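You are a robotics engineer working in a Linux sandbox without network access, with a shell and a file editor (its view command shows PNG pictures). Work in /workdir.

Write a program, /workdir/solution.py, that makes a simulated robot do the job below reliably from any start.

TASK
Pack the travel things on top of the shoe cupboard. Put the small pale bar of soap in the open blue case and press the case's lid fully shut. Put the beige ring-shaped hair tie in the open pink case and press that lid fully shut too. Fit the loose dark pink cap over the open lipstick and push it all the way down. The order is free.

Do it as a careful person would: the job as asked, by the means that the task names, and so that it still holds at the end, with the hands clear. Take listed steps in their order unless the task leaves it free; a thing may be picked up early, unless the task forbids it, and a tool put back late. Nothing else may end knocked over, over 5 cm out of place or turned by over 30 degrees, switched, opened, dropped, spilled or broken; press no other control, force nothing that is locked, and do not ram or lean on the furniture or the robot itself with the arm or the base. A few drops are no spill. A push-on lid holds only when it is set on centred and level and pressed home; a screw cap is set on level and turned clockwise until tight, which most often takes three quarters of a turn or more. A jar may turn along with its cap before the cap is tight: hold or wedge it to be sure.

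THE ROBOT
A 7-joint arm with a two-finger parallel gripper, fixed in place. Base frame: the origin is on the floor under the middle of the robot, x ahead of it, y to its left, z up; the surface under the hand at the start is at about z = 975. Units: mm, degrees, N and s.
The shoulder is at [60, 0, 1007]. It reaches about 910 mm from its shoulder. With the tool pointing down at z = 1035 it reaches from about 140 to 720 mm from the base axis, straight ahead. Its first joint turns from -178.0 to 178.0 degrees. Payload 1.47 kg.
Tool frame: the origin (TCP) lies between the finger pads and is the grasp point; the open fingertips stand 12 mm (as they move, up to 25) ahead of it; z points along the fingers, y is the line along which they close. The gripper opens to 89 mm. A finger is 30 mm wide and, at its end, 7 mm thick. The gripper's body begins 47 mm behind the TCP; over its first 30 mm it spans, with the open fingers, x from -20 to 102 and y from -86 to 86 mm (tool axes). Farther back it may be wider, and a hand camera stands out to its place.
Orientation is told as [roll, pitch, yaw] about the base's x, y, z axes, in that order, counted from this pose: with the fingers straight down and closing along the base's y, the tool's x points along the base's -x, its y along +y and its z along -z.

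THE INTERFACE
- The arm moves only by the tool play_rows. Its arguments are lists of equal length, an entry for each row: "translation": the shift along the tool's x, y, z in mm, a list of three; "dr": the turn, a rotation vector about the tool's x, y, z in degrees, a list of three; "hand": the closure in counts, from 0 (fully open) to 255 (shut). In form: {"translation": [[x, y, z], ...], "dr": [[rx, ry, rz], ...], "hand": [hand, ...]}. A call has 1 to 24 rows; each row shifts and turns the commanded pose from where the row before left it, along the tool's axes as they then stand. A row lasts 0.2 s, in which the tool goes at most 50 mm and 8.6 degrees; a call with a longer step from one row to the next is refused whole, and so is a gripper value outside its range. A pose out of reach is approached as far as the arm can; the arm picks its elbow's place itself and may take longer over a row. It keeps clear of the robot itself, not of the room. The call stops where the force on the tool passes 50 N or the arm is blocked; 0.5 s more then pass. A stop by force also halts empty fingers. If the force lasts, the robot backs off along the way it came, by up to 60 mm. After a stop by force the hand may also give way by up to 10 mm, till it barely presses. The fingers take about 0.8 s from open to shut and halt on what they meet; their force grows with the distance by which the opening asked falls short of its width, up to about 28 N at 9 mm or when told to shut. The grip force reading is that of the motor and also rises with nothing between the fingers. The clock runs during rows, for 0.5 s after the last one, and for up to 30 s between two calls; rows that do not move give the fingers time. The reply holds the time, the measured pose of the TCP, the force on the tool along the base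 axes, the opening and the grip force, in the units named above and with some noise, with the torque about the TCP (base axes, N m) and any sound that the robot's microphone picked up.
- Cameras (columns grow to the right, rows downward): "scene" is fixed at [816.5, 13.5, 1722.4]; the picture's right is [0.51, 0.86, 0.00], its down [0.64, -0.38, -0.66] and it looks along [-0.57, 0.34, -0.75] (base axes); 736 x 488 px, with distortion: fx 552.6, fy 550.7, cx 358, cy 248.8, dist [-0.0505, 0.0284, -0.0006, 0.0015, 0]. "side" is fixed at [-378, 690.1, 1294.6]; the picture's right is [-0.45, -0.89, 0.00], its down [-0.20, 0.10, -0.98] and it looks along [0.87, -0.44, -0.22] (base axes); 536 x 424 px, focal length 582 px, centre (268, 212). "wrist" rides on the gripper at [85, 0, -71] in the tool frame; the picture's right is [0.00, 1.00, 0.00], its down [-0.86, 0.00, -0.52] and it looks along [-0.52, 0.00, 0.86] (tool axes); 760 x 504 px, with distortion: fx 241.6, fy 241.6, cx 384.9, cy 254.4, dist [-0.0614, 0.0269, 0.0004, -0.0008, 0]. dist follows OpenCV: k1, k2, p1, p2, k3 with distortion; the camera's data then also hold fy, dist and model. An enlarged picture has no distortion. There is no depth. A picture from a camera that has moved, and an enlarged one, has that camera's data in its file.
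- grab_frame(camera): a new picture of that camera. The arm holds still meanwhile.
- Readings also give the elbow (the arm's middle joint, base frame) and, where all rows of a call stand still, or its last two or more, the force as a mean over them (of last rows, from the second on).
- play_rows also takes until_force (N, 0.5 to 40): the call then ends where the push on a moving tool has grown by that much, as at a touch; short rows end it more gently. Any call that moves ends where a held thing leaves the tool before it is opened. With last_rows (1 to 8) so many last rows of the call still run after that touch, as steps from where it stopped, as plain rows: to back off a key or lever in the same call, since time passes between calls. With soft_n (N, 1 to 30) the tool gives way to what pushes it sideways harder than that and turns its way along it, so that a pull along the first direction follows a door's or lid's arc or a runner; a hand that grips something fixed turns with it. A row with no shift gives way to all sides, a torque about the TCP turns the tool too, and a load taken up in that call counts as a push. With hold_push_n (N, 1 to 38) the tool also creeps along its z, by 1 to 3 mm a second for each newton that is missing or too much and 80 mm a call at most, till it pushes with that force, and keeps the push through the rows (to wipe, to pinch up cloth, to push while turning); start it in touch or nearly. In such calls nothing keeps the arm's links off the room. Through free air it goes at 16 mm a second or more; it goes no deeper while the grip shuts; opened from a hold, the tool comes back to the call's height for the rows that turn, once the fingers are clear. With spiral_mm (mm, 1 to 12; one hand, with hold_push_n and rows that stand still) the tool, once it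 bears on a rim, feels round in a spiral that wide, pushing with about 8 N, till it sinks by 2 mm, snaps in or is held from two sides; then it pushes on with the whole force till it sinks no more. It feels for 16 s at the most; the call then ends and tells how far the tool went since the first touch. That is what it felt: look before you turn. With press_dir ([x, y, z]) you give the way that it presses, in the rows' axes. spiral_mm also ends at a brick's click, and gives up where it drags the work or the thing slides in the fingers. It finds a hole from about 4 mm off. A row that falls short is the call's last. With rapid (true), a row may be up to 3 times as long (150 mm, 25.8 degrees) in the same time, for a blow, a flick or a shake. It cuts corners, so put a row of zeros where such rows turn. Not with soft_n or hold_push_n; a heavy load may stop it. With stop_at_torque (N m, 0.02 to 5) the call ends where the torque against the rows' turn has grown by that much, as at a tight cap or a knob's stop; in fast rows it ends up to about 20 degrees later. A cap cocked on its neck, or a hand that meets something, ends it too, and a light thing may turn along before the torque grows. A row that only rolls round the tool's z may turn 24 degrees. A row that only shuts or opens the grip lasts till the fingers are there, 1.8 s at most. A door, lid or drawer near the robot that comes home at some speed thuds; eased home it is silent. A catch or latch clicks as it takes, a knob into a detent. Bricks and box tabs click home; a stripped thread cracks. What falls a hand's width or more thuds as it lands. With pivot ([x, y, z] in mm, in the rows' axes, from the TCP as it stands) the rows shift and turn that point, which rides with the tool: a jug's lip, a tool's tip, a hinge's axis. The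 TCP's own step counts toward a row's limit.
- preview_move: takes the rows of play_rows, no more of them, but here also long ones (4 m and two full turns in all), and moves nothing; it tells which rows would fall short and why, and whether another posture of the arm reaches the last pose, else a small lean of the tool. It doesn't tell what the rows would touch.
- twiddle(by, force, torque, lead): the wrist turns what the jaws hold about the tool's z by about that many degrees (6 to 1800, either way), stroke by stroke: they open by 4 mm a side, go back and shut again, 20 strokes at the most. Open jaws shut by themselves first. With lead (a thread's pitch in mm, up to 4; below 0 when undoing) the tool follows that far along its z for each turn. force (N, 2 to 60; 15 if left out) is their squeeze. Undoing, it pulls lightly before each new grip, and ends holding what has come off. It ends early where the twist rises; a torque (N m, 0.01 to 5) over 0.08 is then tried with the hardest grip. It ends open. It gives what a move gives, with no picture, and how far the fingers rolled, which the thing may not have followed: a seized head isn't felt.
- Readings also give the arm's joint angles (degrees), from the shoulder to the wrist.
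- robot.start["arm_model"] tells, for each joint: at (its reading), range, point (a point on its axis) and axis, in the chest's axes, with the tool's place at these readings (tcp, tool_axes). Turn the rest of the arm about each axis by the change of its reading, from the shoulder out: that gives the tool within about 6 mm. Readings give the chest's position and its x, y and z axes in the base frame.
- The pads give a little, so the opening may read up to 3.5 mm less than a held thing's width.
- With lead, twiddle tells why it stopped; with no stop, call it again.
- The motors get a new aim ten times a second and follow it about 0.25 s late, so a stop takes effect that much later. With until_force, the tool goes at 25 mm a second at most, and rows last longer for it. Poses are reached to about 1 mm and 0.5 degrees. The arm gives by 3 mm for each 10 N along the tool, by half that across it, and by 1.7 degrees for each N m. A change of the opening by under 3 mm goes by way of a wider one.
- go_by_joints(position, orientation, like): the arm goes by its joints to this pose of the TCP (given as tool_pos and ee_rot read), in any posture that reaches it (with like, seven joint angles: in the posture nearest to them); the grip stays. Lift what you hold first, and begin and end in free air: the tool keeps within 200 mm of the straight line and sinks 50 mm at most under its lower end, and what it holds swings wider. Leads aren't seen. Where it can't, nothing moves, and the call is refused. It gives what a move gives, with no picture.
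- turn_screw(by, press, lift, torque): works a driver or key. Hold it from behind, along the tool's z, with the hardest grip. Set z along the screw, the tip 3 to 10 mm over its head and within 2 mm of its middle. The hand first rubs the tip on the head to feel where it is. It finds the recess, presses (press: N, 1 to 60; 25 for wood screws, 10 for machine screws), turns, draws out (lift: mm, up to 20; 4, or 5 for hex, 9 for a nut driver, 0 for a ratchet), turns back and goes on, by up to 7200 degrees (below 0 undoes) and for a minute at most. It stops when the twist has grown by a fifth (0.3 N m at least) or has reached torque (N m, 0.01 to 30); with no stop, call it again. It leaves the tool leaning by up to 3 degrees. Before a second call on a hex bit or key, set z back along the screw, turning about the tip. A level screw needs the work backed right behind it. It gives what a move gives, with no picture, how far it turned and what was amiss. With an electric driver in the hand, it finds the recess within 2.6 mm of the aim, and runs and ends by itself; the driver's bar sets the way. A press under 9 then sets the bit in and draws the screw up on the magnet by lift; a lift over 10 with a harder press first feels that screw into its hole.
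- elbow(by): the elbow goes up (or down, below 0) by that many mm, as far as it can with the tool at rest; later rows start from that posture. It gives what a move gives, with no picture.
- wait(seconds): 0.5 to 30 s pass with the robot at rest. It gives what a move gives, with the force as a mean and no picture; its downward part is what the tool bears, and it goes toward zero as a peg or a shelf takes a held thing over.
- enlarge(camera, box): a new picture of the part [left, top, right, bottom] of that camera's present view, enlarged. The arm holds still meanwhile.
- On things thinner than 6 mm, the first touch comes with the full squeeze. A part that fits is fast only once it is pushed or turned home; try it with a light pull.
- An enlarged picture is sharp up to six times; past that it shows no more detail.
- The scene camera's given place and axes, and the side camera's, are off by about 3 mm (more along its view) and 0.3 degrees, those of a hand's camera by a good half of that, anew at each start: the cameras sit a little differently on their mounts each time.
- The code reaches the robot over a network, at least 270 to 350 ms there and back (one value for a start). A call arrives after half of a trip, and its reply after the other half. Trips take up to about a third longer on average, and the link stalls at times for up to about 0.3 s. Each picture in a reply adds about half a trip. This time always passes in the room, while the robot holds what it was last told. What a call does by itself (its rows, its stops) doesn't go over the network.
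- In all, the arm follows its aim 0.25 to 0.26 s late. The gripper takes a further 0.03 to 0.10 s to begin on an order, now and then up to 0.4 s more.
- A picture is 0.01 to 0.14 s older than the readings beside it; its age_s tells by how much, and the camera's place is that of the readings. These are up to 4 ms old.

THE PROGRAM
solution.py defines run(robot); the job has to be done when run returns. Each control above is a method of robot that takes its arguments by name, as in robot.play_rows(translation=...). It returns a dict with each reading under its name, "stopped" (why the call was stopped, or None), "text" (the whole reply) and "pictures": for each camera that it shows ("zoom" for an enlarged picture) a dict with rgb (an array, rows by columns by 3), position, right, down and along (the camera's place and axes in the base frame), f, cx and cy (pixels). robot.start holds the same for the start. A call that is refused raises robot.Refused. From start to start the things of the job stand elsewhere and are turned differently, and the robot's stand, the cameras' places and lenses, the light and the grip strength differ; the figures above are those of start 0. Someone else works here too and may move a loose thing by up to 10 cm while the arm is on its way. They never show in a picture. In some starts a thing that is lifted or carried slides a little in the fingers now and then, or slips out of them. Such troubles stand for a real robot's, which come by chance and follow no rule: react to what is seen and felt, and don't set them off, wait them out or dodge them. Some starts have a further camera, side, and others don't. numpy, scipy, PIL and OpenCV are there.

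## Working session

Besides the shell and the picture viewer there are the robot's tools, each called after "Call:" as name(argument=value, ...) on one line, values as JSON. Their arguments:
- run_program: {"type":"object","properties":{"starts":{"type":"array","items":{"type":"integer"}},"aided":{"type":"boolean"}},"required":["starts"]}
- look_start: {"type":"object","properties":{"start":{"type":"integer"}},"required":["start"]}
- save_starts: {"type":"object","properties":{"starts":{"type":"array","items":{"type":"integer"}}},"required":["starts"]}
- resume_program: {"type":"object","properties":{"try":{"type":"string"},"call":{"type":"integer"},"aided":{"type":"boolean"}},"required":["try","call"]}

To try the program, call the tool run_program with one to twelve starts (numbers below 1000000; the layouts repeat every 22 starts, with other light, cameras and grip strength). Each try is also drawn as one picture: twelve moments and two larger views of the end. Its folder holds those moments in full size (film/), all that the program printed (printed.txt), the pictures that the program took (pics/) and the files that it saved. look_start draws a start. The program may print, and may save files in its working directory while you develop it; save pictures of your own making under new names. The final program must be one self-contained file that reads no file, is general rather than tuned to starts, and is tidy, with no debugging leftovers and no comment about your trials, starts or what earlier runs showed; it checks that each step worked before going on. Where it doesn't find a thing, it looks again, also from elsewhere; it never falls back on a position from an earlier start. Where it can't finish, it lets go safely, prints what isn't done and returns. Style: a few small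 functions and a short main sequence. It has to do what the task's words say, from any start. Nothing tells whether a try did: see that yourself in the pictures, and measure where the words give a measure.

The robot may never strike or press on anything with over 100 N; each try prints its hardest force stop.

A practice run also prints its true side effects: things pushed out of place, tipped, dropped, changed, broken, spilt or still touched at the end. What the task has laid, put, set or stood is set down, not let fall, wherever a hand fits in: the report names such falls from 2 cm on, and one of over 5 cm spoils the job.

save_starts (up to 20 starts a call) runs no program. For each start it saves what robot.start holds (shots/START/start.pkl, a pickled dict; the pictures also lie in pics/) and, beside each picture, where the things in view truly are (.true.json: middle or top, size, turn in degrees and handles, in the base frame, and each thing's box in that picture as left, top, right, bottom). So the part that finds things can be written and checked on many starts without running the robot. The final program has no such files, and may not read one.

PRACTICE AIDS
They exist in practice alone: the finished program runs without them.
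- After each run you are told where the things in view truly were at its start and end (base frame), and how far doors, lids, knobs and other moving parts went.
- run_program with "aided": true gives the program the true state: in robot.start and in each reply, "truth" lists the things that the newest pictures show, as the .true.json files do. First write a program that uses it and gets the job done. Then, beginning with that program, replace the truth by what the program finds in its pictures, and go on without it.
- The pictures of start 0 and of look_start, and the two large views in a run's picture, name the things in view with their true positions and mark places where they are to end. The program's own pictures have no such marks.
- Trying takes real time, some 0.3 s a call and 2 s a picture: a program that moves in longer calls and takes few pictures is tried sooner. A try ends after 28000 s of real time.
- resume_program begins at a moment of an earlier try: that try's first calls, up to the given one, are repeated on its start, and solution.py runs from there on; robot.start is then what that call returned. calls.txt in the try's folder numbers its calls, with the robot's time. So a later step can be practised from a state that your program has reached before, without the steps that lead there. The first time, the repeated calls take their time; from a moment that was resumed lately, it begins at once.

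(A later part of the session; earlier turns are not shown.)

View /workdir/runs/026_start311/film.png

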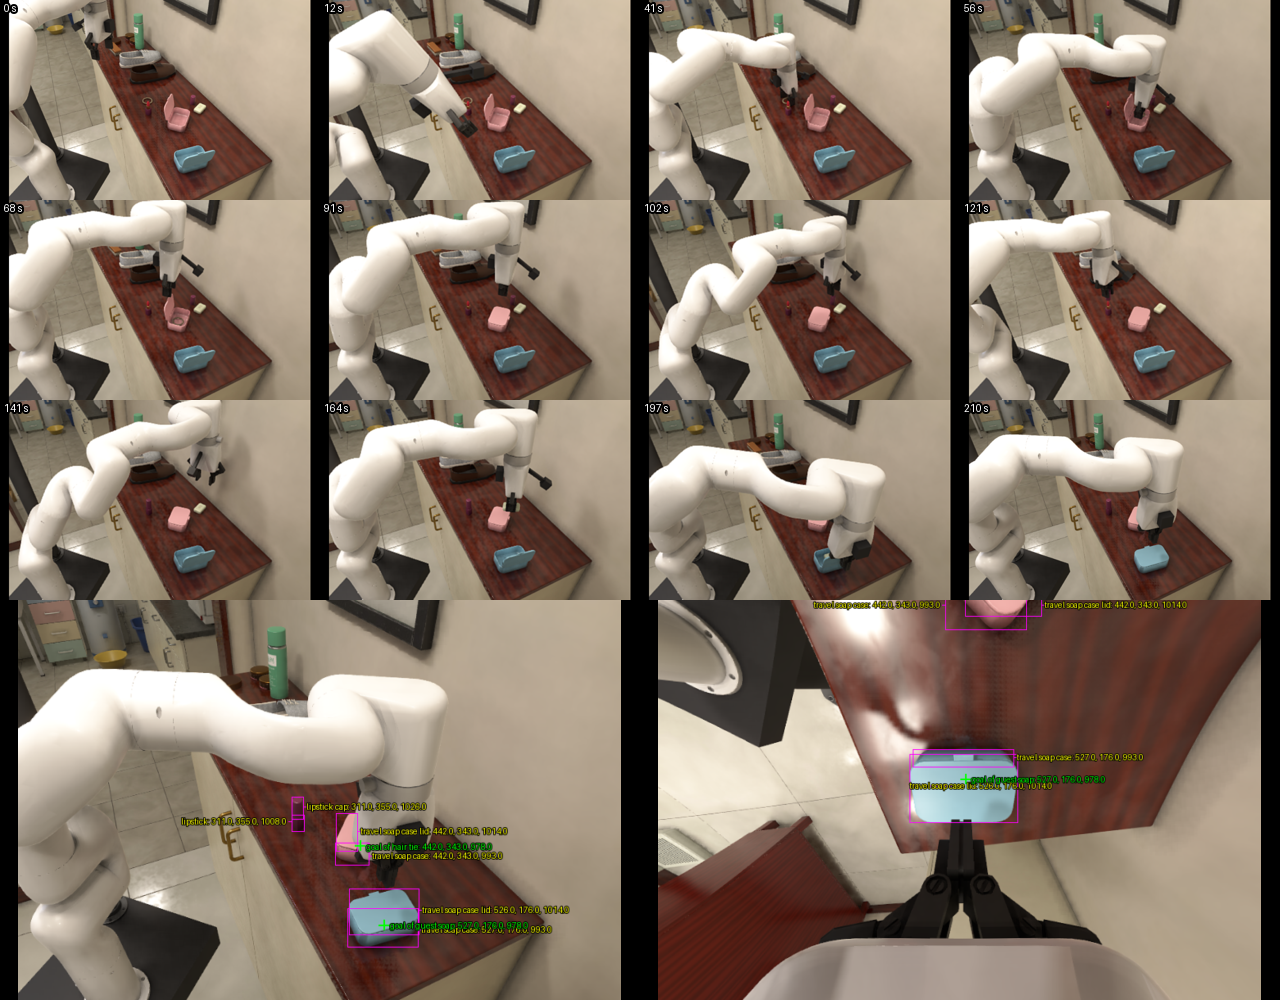

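Call:
run_program(starts=[312,313,314,315,316,317,318,319,320,321])

```text
start 312: the program ran to its end; ended at 229 s after 111 calls; force stops 0; side effects: none; picture: runs/027_start312/film.png
truly, at the start (base frame, mm): guest soap middle [680.0, 156.0, 984.0], turned -80.0 degrees; travel soap case top [483.0, 211.0, 978.0], turned 37.0 degrees; travel soap case lid middle [458.0, 244.0, 1047.0], turned to 100.0 degrees (shut 0.0, open 140.0); hair tie middle [526.0, 511.0, 978.0], turned -177.0 degrees; travel soap case top [396.0, 354.0, 978.0], turned 132.0 degrees; travel soap case lid middle [366.0, 327.0, 1047.0], turned to 100.0 degrees (shut 0.0, open 140.0); lipstick middle [468.0, 293.0, 1008.0], turned -91.0 degrees; travel soap case middle [483.0, 211.0, 993.0], turned 37.0 degrees
truly, at the end (base frame, mm): guest soap middle [483.0, 213.0, 988.0], turned -143.0 degrees; travel soap case top [483.0, 212.0, 978.0], turned 37.0 degrees; travel soap case lid middle [484.0, 211.0, 1014.0], turned to -0.0 degrees (shut 0.0, open 140.0); hair tie middle [394.0, 357.0, 982.0], turned 34.0 degrees; travel soap case top [396.0, 354.0, 978.0], turned 132.0 degrees; travel soap case lid middle [396.0, 354.0, 1014.0], turned to -0.0 degrees (shut 0.0, open 140.0); lipstick middle [470.0, 292.0, 1008.0], turned -91.0 degrees; lipstick cap middle [470.0, 292.0, 1026.0], turned -141.0 degrees; travel soap case middle [483.0, 212.0, 993.0], turned 37.0 degrees; travel soap case middle [396.0, 354.0, 993.0], turned 132.0 degrees; leather shoe middle [240.0, 623.0, 1009.0], turned 45.0 degrees
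truly, parts that move: travel soap case lid turns from 0 (shut) to 140 (open) degrees: 100 at the start, 100 to 100 on the way, 100 at the end; travel soap case lid turns from 0 (shut) to 140 (open) degrees: 100 at the start, 100 to 100 on the way, 100 at the end; travel soap case lid turns from 0 (shut) to 140 (open) degrees: 100 at the start, -0 to 100 on the way, -0 at the end; travel soap case lid turns from 0 (shut) to 140 (open) degrees: 100 at the start, -0 to 100 on the way, -0 at the end; travel soap case lid turns from 0 (shut) to 140 (open) degrees: -0 at the start, -0 to -0 on the way, -0 at the end

start 313: the program ran to its end; ended at 343 s after 172 calls; force stops 0; side effects: none; picture: runs/027_start313/film.png
truly, at the start (base frame, mm): guest soap middle [532.0, 422.0, 984.0], turned -160.0 degrees; travel soap case top [357.0, 257.0, 978.0], turned -1.0 degrees; travel soap case lid middle [358.0, 297.0, 1047.0], turned to 100.0 degrees (shut 0.0, open 140.0); hair tie middle [394.0, 499.0, 978.0], turned 162.0 degrees; travel soap case top [254.0, 446.0, 978.0], turned 83.0 degrees; travel soap case lid middle [213.0, 451.0, 1047.0], turned to 100.0 degrees (shut 0.0, open 140.0); lipstick middle [548.0, 278.0, 1008.0], turned 150.0 degrees; travel soap case middle [254.0, 446.0, 993.0], turned 83.0 degrees; travel soap case middle [357.0, 257.0, 993.0], turned -1.0 degrees; lipstick cap middle [443.0, 528.0, 996.0], turned -135.0 degrees; leather shoe middle [207.0, 674.0, 1009.0], turned 45.0 degrees
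truly, at the end (base frame, mm): guest soap middle [356.0, 260.0, 988.0], turned -91.0 degrees; travel soap case top [357.0, 257.0, 978.0], turned -1.0 degrees; travel soap case lid middle [357.0, 256.0, 1014.0], turned to -0.0 degrees (shut 0.0, open 140.0); hair tie middle [255.0, 447.0, 982.0], turned 73.0 degrees; travel soap case top [255.0, 446.0, 978.0], turned 83.0 degrees; travel soap case lid middle [255.0, 446.0, 1014.0], turned to -0.0 degrees (shut 0.0, open 140.0); lipstick middle [547.0, 280.0, 1008.0], turned 151.0 degrees; lipstick cap middle [547.0, 280.0, 1026.0], turned -130.0 degrees; travel soap case middle [357.0, 257.0, 993.0], turned -1.0 degrees; travel soap case middle [255.0, 446.0, 993.0], turned 83.0 degrees
truly, parts that move: travel soap case lid turns from 0 (shut) to 140 (open) degrees: 100 at the start, -0 to 100 on the way, -0 at the end; travel soap case lid turns from 0 (shut) to 140 (open) degrees: 100 at the start, 100 to 100 on the way, 100 at the end; travel soap case lid turns from 0 (shut) to 140 (open) degrees: 100 at the start, 100 to 100 on the way, 100 at the end; travel soap case lid turns from 0 (shut) to 140 (open) degrees: 11.7 at the start, -0 to 11.7 on the way, -0 at the end
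the cap slipped out of the fingers

start 314: the program ran to its end; ended at 229 s after 105 calls; force stops 0; side effects: none; picture: runs/027_start314/film.png
truly, at the start (base frame, mm): guest soap middle [567.0, 110.0, 984.0], turned -14.0 degrees; travel soap case top [464.0, 256.0, 978.0], turned 105.0 degrees; travel soap case lid middle [424.0, 246.0, 1047.0], turned to 100.0 degrees (shut 0.0, open 140.0); hair tie middle [385.0, 489.0, 978.0], turned -128.0 degrees; travel soap case top [338.0, 358.0, 978.0], turned -116.0 degrees; travel soap case lid middle [374.0, 340.0, 1047.0], turned to 100.0 degrees (shut 0.0, open 140.0); lipstick middle [530.0, 314.0, 1008.0], turned -70.0 degrees; travel soap case middle [338.0, 358.0, 993.0], turned -116.0 degrees; leather shoe middle [237.0, 563.0, 1009.0], turned 45.0 degrees
truly, at the end (base frame, mm): guest soap middle [462.0, 258.0, 988.0], turned -74.0 degrees; travel soap case top [464.0, 257.0, 978.0], turned 105.0 degrees; travel soap case lid middle [464.0, 257.0, 1014.0], turned to -0.0 degrees (shut 0.0, open 140.0); hair tie middle [335.0, 356.0, 982.0], turned 163.0 degrees; travel soap case top [337.0, 358.0, 978.0], turned -116.0 degrees; travel soap case lid middle [336.0, 358.0, 1014.0], turned to -0.0 degrees (shut 0.0, open 140.0); lipstick middle [531.0, 316.0, 1008.0], turned -70.0 degrees; lipstick cap middle [531.0, 316.0, 1026.0], turned -4.0 degrees; travel soap case middle [464.0, 257.0, 993.0], turned 105.0 degrees; travel soap case middle [337.0, 358.0, 993.0], turned -116.0 degrees; leather shoe middle [237.0, 563.0, 1009.0], turned 45.0 degrees
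truly, parts that move: travel soap case lid turns from 0 (shut) to 140 (open) degrees: 100 at the start, -0 to 100 on the way, -0 at the end; travel soap case lid turns from 0 (shut) to 140 (open) degrees: 100 at the start, -0 to 100 on the way, -0 at the end; travel soap case lid turns from 0 (shut) to 140 (open) degrees: 10.7 at the start, -0 to 10.7 on the way, -0 at the end

start 315: the program ran to its end; ended at 226 s after 110 calls; force stops 0; side effects: none; picture: runs/027_start315/film.png
truly, at the start (base frame, mm): guest soap middle [383.0, 313.0, 984.0], turned -119.0 degrees; travel soap case top [525.0, 137.0, 978.0], turned -9.0 degrees; travel soap case lid middle [531.0, 177.0, 1047.0], turned to 100.0 degrees (shut 0.0, open 140.0); hair tie middle [422.0, 490.0, 978.0], turned -144.0 degrees; travel soap case top [265.0, 339.0, 978.0], turned 159.0 degrees; travel soap case lid middle [250.0, 301.0, 1047.0], turned to 100.0 degrees (shut 0.0, open 140.0); lipstick middle [571.0, 396.0, 1008.0], turned -61.0 degrees; travel soap case middle [525.0, 137.0, 993.0], turned -9.0 degrees
truly, at the end (base frame, mm): guest soap middle [525.0, 137.0, 988.0], turned 171.0 degrees; travel soap case top [525.0, 137.0, 978.0], turned -9.0 degrees; travel soap case lid middle [525.0, 137.0, 1014.0], turned to -0.0 degrees (shut 0.0, open 140.0); hair tie middle [267.0, 341.0, 982.0], turned 24.0 degrees; travel soap case top [266.0, 341.0, 978.0], turned 159.0 degrees; travel soap case lid middle [266.0, 341.0, 1014.0], turned to -0.0 degrees (shut 0.0, open 140.0); lipstick middle [570.0, 399.0, 1008.0], turned -59.0 degrees; lipstick cap middle [570.0, 399.0, 1026.0], turned 28.0 degrees; travel soap case middle [525.0, 137.0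, 993.0], turned -9.0 degrees; travel soap case middle [266.0, 341.0, 993.0], turned 159.0 degrees; leather shoe middle [166.0, 562.0, 1009.0], turned 45.0 degrees
truly, parts that move: travel soap case lid turns from 0 (shut) to 140 (open) degrees: 100 at the start, -0 to 100 on the way, -0 at the end; travel soap case lid turns from 0 (shut) to 140 (open) degrees: 100 at the start, 100 to 100 on the way, 100 at the end; travel soap case lid turns from 0 (shut) to 140 (open) degrees: 100 at the start, 100 to 100 on the way, 100 at the end; travel soap case lid turns from 0 (shut) to 140 (open) degrees: 11.4 at the start, 11.4 to 11.4 on the way, 11.4 at the end; travel soap case lid turns from 0 (shut) to 140 (open) degrees: -0 at the start, -0 to -0 on the way, -0 at the end

start 316: the program ran to its end; ended at 209 s after 105 calls; force stops 0; side effects: none; picture: runs/027_start316/film.png
truly, at the start (base frame, mm): guest soap middle [588.0, 260.0, 984.0], turned -83.0 degrees; travel soap case top [530.0, 127.0, 978.0], turned 2.0 degrees; travel soap case lid middle [529.0, 168.0, 1047.0], turned to 100.0 degrees (shut 0.0, open 140.0); hair tie middle [465.0, 461.0, 978.0], turned -27.0 degrees; travel soap case top [460.0, 293.0, 978.0], turned -124.0 degrees; travel soap case lid middle [493.0, 270.0, 1047.0], turned to 100.0 degrees (shut 0.0, open 140.0); lipstick middle [372.0, 315.0, 1008.0], turned 91.0 degrees; travel soap case middle [460.0, 293.0, 993.0], turned -124.0 degrees; leather shoe middle [322.0, 470.0, 1009.0], turned 45.0 degrees; travel soap case middle [530.0, 127.0, 993.0], turned 2.0 degrees; lipstick cap middle [556.0, 321.0, 996.0], turned -135.0 degrees
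truly, at the end (base frame, mm): guest soap middle [532.0, 128.0, 988.0], turned -178.0 degrees; travel soap case top [531.0, 128.0, 978.0], turned 2.0 degrees; travel soap case lid middle [531.0, 127.0, 1014.0], turned to -0.0 degrees (shut 0.0, open 140.0); hair tie middle [459.0, 292.0, 982.0], turned 130.0 degrees; travel soap case top [459.0, 294.0, 978.0], turned -124.0 degrees; travel soap case lid middle [459.0, 294.0, 1014.0], turned to -0.0 degrees (shut 0.0, open 140.0); lipstick middle [373.0, 317.0, 1008.0], turned 91.0 degrees; lipstick cap middle [373.0, 317.0, 1026.0], turned -144.0 degrees; travel soap case middle [459.0, 294.0, 993.0], turned -124.0 degrees; leather shoe middle [322.0, 470.0, 1009.0], turned 45.0 degrees; travel soap case middle [531.0, 128.0, 993.0], turned 2.0 degrees; canvas shoe middle [202.0, 590.0, 1009.0], turned 45.0 degrees
truly, parts that move: travel soap case lid turns from 0 (shut) to 140 (open) degrees: 100 at the start, 11.7 to 100 on the way, 11.7 at the end; travel soap case lid turns from 0 (shut) to 140 (open) degrees: 100 at the start, 100 to 100 on the way, 100 at the end; travel soap case lid turns from 0 (shut) to 140 (open) degrees: -0 at the start, -0 to -0 on the way, -0 at the end; travel soap case lid turns from 0 (shut) to 140 (open) degrees: 11.3 at the start, 11.3 to 11.3 on the way, 11.3 at the end; travel soap case lid turns from 0 (shut) to 140 (open) degrees: -0 at the start, -0 to -0 on the way, -0 at the end

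start 317: the program ran to its end; ended at 210 s after 111 calls; force stops 0; side effects: none; picture: runs/027_start317/film.png
truly, at the start (base frame, mm): guest soap middle [358.0, 237.0, 984.0], turned -120.0 degrees; travel soap case top [456.0, 175.0, 978.0], turned 120.0 degrees; travel soap case lid middle [421.0, 155.0, 1047.0], turned to 100.0 degrees (shut 0.0, open 140.0); hair tie middle [390.0, 525.0, 978.0], turned -142.0 degrees; travel soap case top [244.0, 398.0, 978.0], turned 11.0 degrees; travel soap case lid middle [236.0, 438.0, 1047.0], turned to 100.0 degrees (shut 0.0, open 140.0); lipstick middle [397.0, 392.0, 1008.0], turned 142.0 degrees; travel soap case middle [244.0, 398.0, 993.0], turned 11.0 degrees; lipstick cap middle [409.0, 468.0, 996.0], turned -135.0 degrees; travel soap case middle [456.0, 175.0, 993.0], turned 120.0 degrees; leather shoe middle [175.0, 617.0, 1009.0], turned 45.0 degrees
truly, at the end (base frame, mm): guest soap middle [457.0, 174.0, 988.0], turned 118.0 degrees; travel soap case lid middle [457.0, 175.0, 1014.0], turned to -0.0 degrees (shut 0.0, open 140.0); hair tie middle [246.0, 399.0, 982.0], turned -141.0 degrees; travel soap case top [246.0, 398.0, 978.0], turned 10.0 degrees; travel soap case lid middle [246.0, 398.0, 1014.0], turned to -0.0 degrees (shut 0.0, open 140.0); lipstick middle [398.0, 394.0, 1008.0], turned 142.0 degrees; lipstick cap middle [398.0, 394.0, 1026.0], turned -126.0 degrees; travel soap case middle [246.0, 398.0, 993.0], turned 10.0 degrees; travel soap case middle [456.0, 175.0, 993.0], turned 120.0 degrees; leather shoe middle [175.0, 617.0, 1009.0], turned 45.0 degrees
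truly, parts that move: travel soap case lid turns from 0 (shut) to 140 (open) degrees: 100 at the start, -0 to 100 on the way, -0 at the end; travel soap case lid turns from 0 (shut) to 140 (open) degrees: 100 at the start, 100 to 100 on the way, 100 at the end; travel soap case lid turns from 0 (shut) to 140 (open) degrees: 10.8 at the start, 10.8 to 10.8 on the way, 10.8 at the end; travel soap case lid turns from 0 (shut) to 140 (open) degrees: -0 at the start, -0 to -0 on the way, -0 at the end

start 318: the program ran to its end; ended at 222 s after 113 calls; force stops 0; side effects: none; picture: runs/027_start318/film.png
truly, at the start (base frame, mm): guest soap middle [597.0, 307.0, 984.0], turned -47.0 degrees; travel soap case top [487.0, 203.0, 978.0], turned 25.0 degrees; travel soap case lid middle [470.0, 240.0, 1047.0], turned to 100.0 degrees (shut 0.0, open 140.0); hair tie middle [435.0, 552.0, 978.0], turned -30.0 degrees; travel soap case top [238.0, 475.0, 978.0], turned -100.0 degrees; travel soap case lid middle [278.0, 467.0, 1047.0], turned to 100.0 degrees (shut 0.0, open 140.0); lipstick middle [584.0, 454.0, 1008.0], turned 116.0 degrees; travel soap case middle [487.0, 203.0, 993.0], turned 25.0 degrees; travel soap case middle [238.0, 475.0, 993.0], turned -100.0 degrees; lipstick cap middle [462.0, 486.0, 996.0], turned -135.0 degrees
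truly, at the end (base frame, mm): guest soap middle [489.0, 206.0, 988.0], turned -155.0 degrees; travel soap case top [488.0, 203.0, 978.0], turned 25.0 degrees; travel soap case lid middle [488.0, 203.0, 1014.0], turned to -0.0 degrees (shut 0.0, open 140.0); hair tie middle [240.0, 474.0, 982.0], turned -159.0 degrees; travel soap case top [238.0, 476.0, 978.0], turned -100.0 degrees; travel soap case lid middle [237.0, 476.0, 1014.0], turned to -0.0 degrees (shut 0.0, open 140.0); lipstick middle [585.0, 455.0, 1008.0], turned 116.0 degrees; lipstick cap middle [585.0, 455.0, 1026.0], turned -111.0 degrees; travel soap case middle [488.0, 203.0, 993.0], turned 25.0 degrees; travel soap case middle [238.0, 476.0, 993.0], turned -100.0 degrees; leather shoe middle [228.0, 634.0, 1009.0], turned 45.0 degrees
truly, parts that move: travel soap case lid turns from 0 (shut) to 140 (open) degrees: 100 at the start, -0 to 100 on the way, -0 at the end; travel soap case lid turns from 0 (shut) to 140 (open) degrees: 100 at the start, 100 to 100 on the way, 100 at the end; travel soap case lid turns from 0 (shut) to 140 (open) degrees: 10.3 at the start, 10.3 to 10.3 on the way, 10.3 at the end; travel soap case lid turns from 0 (shut) to 140 (open) degrees: -0 at the start, -0 to -0 on the way, -0 at the end; travel soap case lid turns from 0 (shut) to 140 (open) degrees: -0 at the start, -0 to -0 on the way, -0 at the end

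start 319: the program ran to its end; ended at 223 s after 112 calls; force stops 0; side effects: none; picture: runs/027_start319/film.png
truly, at the start (base frame, mm): guest soap middle [345.0, 236.0, 984.0], turned -120.0 degrees; travel soap case top [460.0, 156.0, 978.0], turned 35.0 degrees; travel soap case lid middle [437.0, 190.0, 1047.0], turned to 100.0 degrees (shut 0.0, open 140.0); hair tie middle [361.0, 550.0, 978.0], turned 172.0 degrees; travel soap case top [240.0, 385.0, 978.0], turned -57.0 degrees; travel soap case lid middle [275.0, 407.0, 1047.0], turned to 100.0 degrees (shut 0.0, open 140.0); lipstick middle [369.0, 365.0, 1008.0], turned 10.0 degrees; travel soap case middle [460.0, 156.0, 993.0], turned 35.0 degrees
truly, at the end (base frame, mm): guest soap middle [460.0, 157.0, 988.0], turned 35.0 degrees; travel soap case top [460.0, 156.0, 978.0], turned 35.0 degrees; travel soap case lid middle [461.0, 156.0, 1014.0], turned to -0.0 degrees (shut 0.0, open 140.0); hair tie middle [239.0, 385.0, 982.0], turned 86.0 degrees; travel soap case top [240.0, 384.0, 978.0], turned -57.0 degrees; travel soap case lid middle [239.0, 384.0, 1014.0], turned to -0.0 degrees (shut 0.0, open 140.0); lipstick middle [369.0, 363.0, 1008.0], turned 10.0 degrees; lipstick cap middle [369.0, 363.0, 1026.0], turned -141.0 degrees; travel soap case middle [240.0, 384.0, 993.0], turned -57.0 degrees; travel soap case middle [460.0, 156.0, 993.0], turned 35.0 degrees; leather shoe middle [133.0, 600.0, 1009.0], turned 45.0 degrees
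truly, parts that move: travel soap case lid turns from 0 (shut) to 140 (open) degrees: 100 at the start, -0 to 100 on the way, -0 at the end; travel soap case lid turns from 0 (shut) to 140 (open) degrees: 100 at the start, 100 to 100 on the way, 100 at the end; travel soap case lid turns from 0 (shut) to 140 (open) degrees: 13.6 at the start, -0 to 13.6 on the way, -0 at the end

start 320: the program ran to its end; ended at 381 s after 189 calls; force stops 0; side effects: none; picture: runs/027_start320/film.png
truly, at the start (base frame, mm): guest soap middle [711.0, 284.0, 984.0], turned 96.0 degrees; travel soap case top [535.0, 192.0, 978.0], turned -171.0 degrees; travel soap case lid middle [541.0, 152.0, 1047.0], turned to 100.0 degrees (shut 0.0, open 140.0); hair tie middle [428.0, 508.0, 978.0], turned -2.0 degrees; travel soap case top [389.0, 320.0, 978.0], turned -10.0 degrees; travel soap case lid middle [396.0, 360.0, 1047.0], turned to 100.0 degrees (shut 0.0, open 140.0); lipstick middle [493.0, 437.0, 1008.0], turned 43.0 degrees; travel soap case middle [389.0, 320.0, 993.0], turned -10.0 degrees; travel soap case middle [535.0, 192.0, 993.0], turned -171.0 degrees; lipstick cap middle [554.0, 394.0, 996.0], turned -135.0 degrees
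truly, at the end (base frame, mm): guest soap middle [534.0, 191.0, 988.0], turned 9.0 degrees; travel soap case top [535.0, 193.0, 978.0], turned -171.0 degrees; travel soap case lid middle [535.0, 193.0, 1014.0], turned to -0.0 degrees (shut 0.0, open 140.0); hair tie middle [390.0, 318.0, 982.0], turned -90.0 degrees; travel soap case top [389.0, 319.0, 978.0], turned -11.0 degrees; travel soap case lid middle [389.0, 319.0, 1014.0], turned to -0.0 degrees (shut 0.0, open 140.0); lipstick middle [495.0, 438.0, 1008.0], turned 43.0 degrees; lipstick cap middle [495.0, 438.0, 1026.0], turned -153.0 degrees; travel soap case middle [389.0, 319.0, 993.0], turned -11.0 degrees; leather shoe middle [320.0, 543.0, 1009.0], turned 45.0 degrees; travel soap case middle [535.0, 193.0, 993.0], turned -171.0 degrees; canvas shoe middle [200.0, 663.0, 1009.0], turned 45.0 degrees
truly, parts that move: travel soap case lid turns from 0 (shut) to 140 (open) degrees: 100 at the start, -0 to 100 on the way, -0 at the end; travel soap case lid turns from 0 (shut) to 140 (open) degrees: 100 at the start, -0 to 100 on the way, -0 at the end; travel soap case lid turns from 0 (shut) to 140 (open) degrees: 12.6 at the start, -0 to 12.6 on the way, -0 at the end
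the cap slipped out of the fingers
the cap slipped out of the fingers

start 321: the program ran to its end; ended at 237 s after 113 calls; force stops 0; side effects: none; picture: runs/027_start321/film.png
truly, at the start (base frame, mm): guest soap middle [618.0, 339.0, 984.0], turned 93.0 degrees; travel soap case lid middle [508.0, 198.0, 1047.0], turned to 100.0 degrees (shut 0.0, open 140.0); hair tie middle [497.0, 448.0, 978.0], turned -165.0 degrees; travel soap case top [401.0, 309.0, 978.0], turned -154.0 degrees; travel soap case lid middle [419.0, 273.0, 1047.0], turned to 100.0 degrees (shut 0.0, open 140.0); lipstick middle [361.0, 460.0, 1008.0], turned 63.0 degrees
truly, at the end (base frame, mm): guest soap middle [509.0, 244.0, 988.0], turned 179.0 degrees; travel soap case top [508.0, 240.0, 978.0], turned -180.0 degrees; travel soap case lid middle [508.0, 240.0, 1014.0], turned to -0.0 degrees (shut 0.0, open 140.0); hair tie middle [402.0, 309.0, 982.0], turned 116.0 degrees; travel soap case top [400.0, 310.0, 978.0], turned -154.0 degrees; travel soap case lid middle [400.0, 310.0, 1014.0], turned to -0.0 degrees (shut 0.0, open 140.0); lipstick middle [361.0, 461.0, 1008.0], turned 63.0 degrees; lipstick cap middle [361.0, 461.0, 1026.0], turned -130.0 degrees; travel soap case middle [400.0, 310.0, 993.0], turned -154.0 degrees; leather shoe middle [177.0, 615.0, 1009.0], turned 45.0 degrees; travel soap case middle [508.0, 240.0, 993.0], turned -180.0 degrees; canvas shoe middle [56.0, 736.0, 1009.0], turned 45.0 degrees
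truly, parts that move: travel soap case lid turns from 0 (shut) to 140 (open) degrees: 100 at the start, 10.9 to 100 on the way, 10.9 at the end; travel soap case lid turns from 0 (shut) to 140 (open) degrees: 100 at the start, 11.8 to 100 on the way, 11.8 at the end; travel soap case lid turns from 0 (shut) to 140 (open) degrees: -0 at the start, -0 to -0 on the way, -0 at the end; travel soap case lid turns from 0 (shut) to 140 (open) degrees: -0 at the start, -0 to -0 on the way, -0 at the end; travel soap case lid turns from 0 (shut) to 140 (open) degrees: -0 at the start, -0 to -0 on the way, -0 at the end
```

View /workdir/runs/027_start320/film.png

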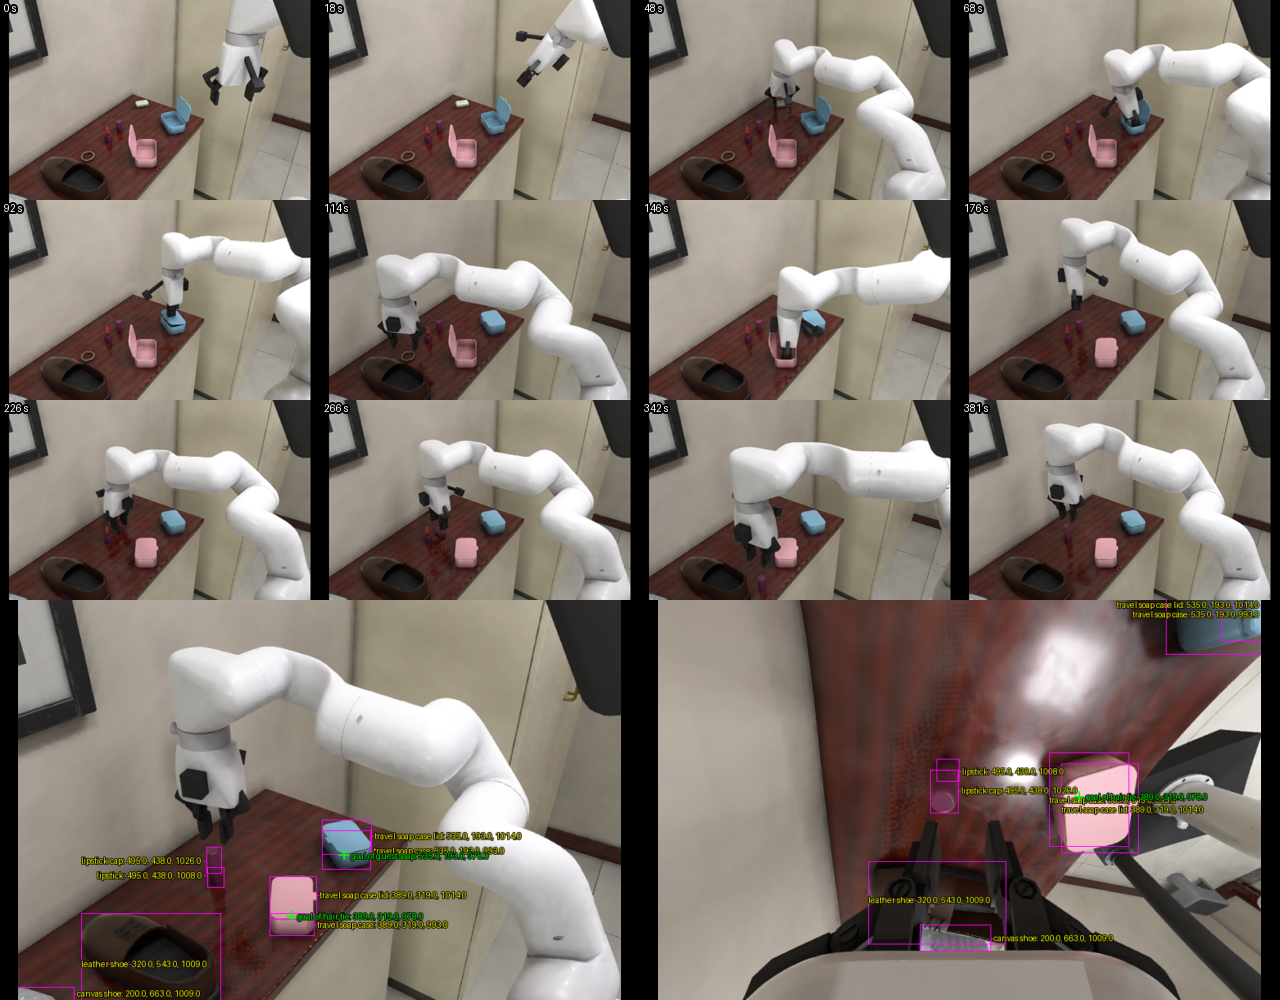

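```bash
cd /workdir; cmp solution.py runs/027_start321/solution.py && cmp solution.py runs/026_start300/solution.py && echo "same file in all 22 tries"; grep -nE "^(import|from) " solution.py; grep -niE "truth|pickle|open\(|imread|imwrite|debug|trial run|start [0-9]" solution.py; wc -l solution.py
```

```text
same file in all 22 tries
2:import cv2
3:import numpy as np
4:from scipy.spatial.distance import cdist
5:from scipy.spatial.transform import Rotation
1113 solution.py
```

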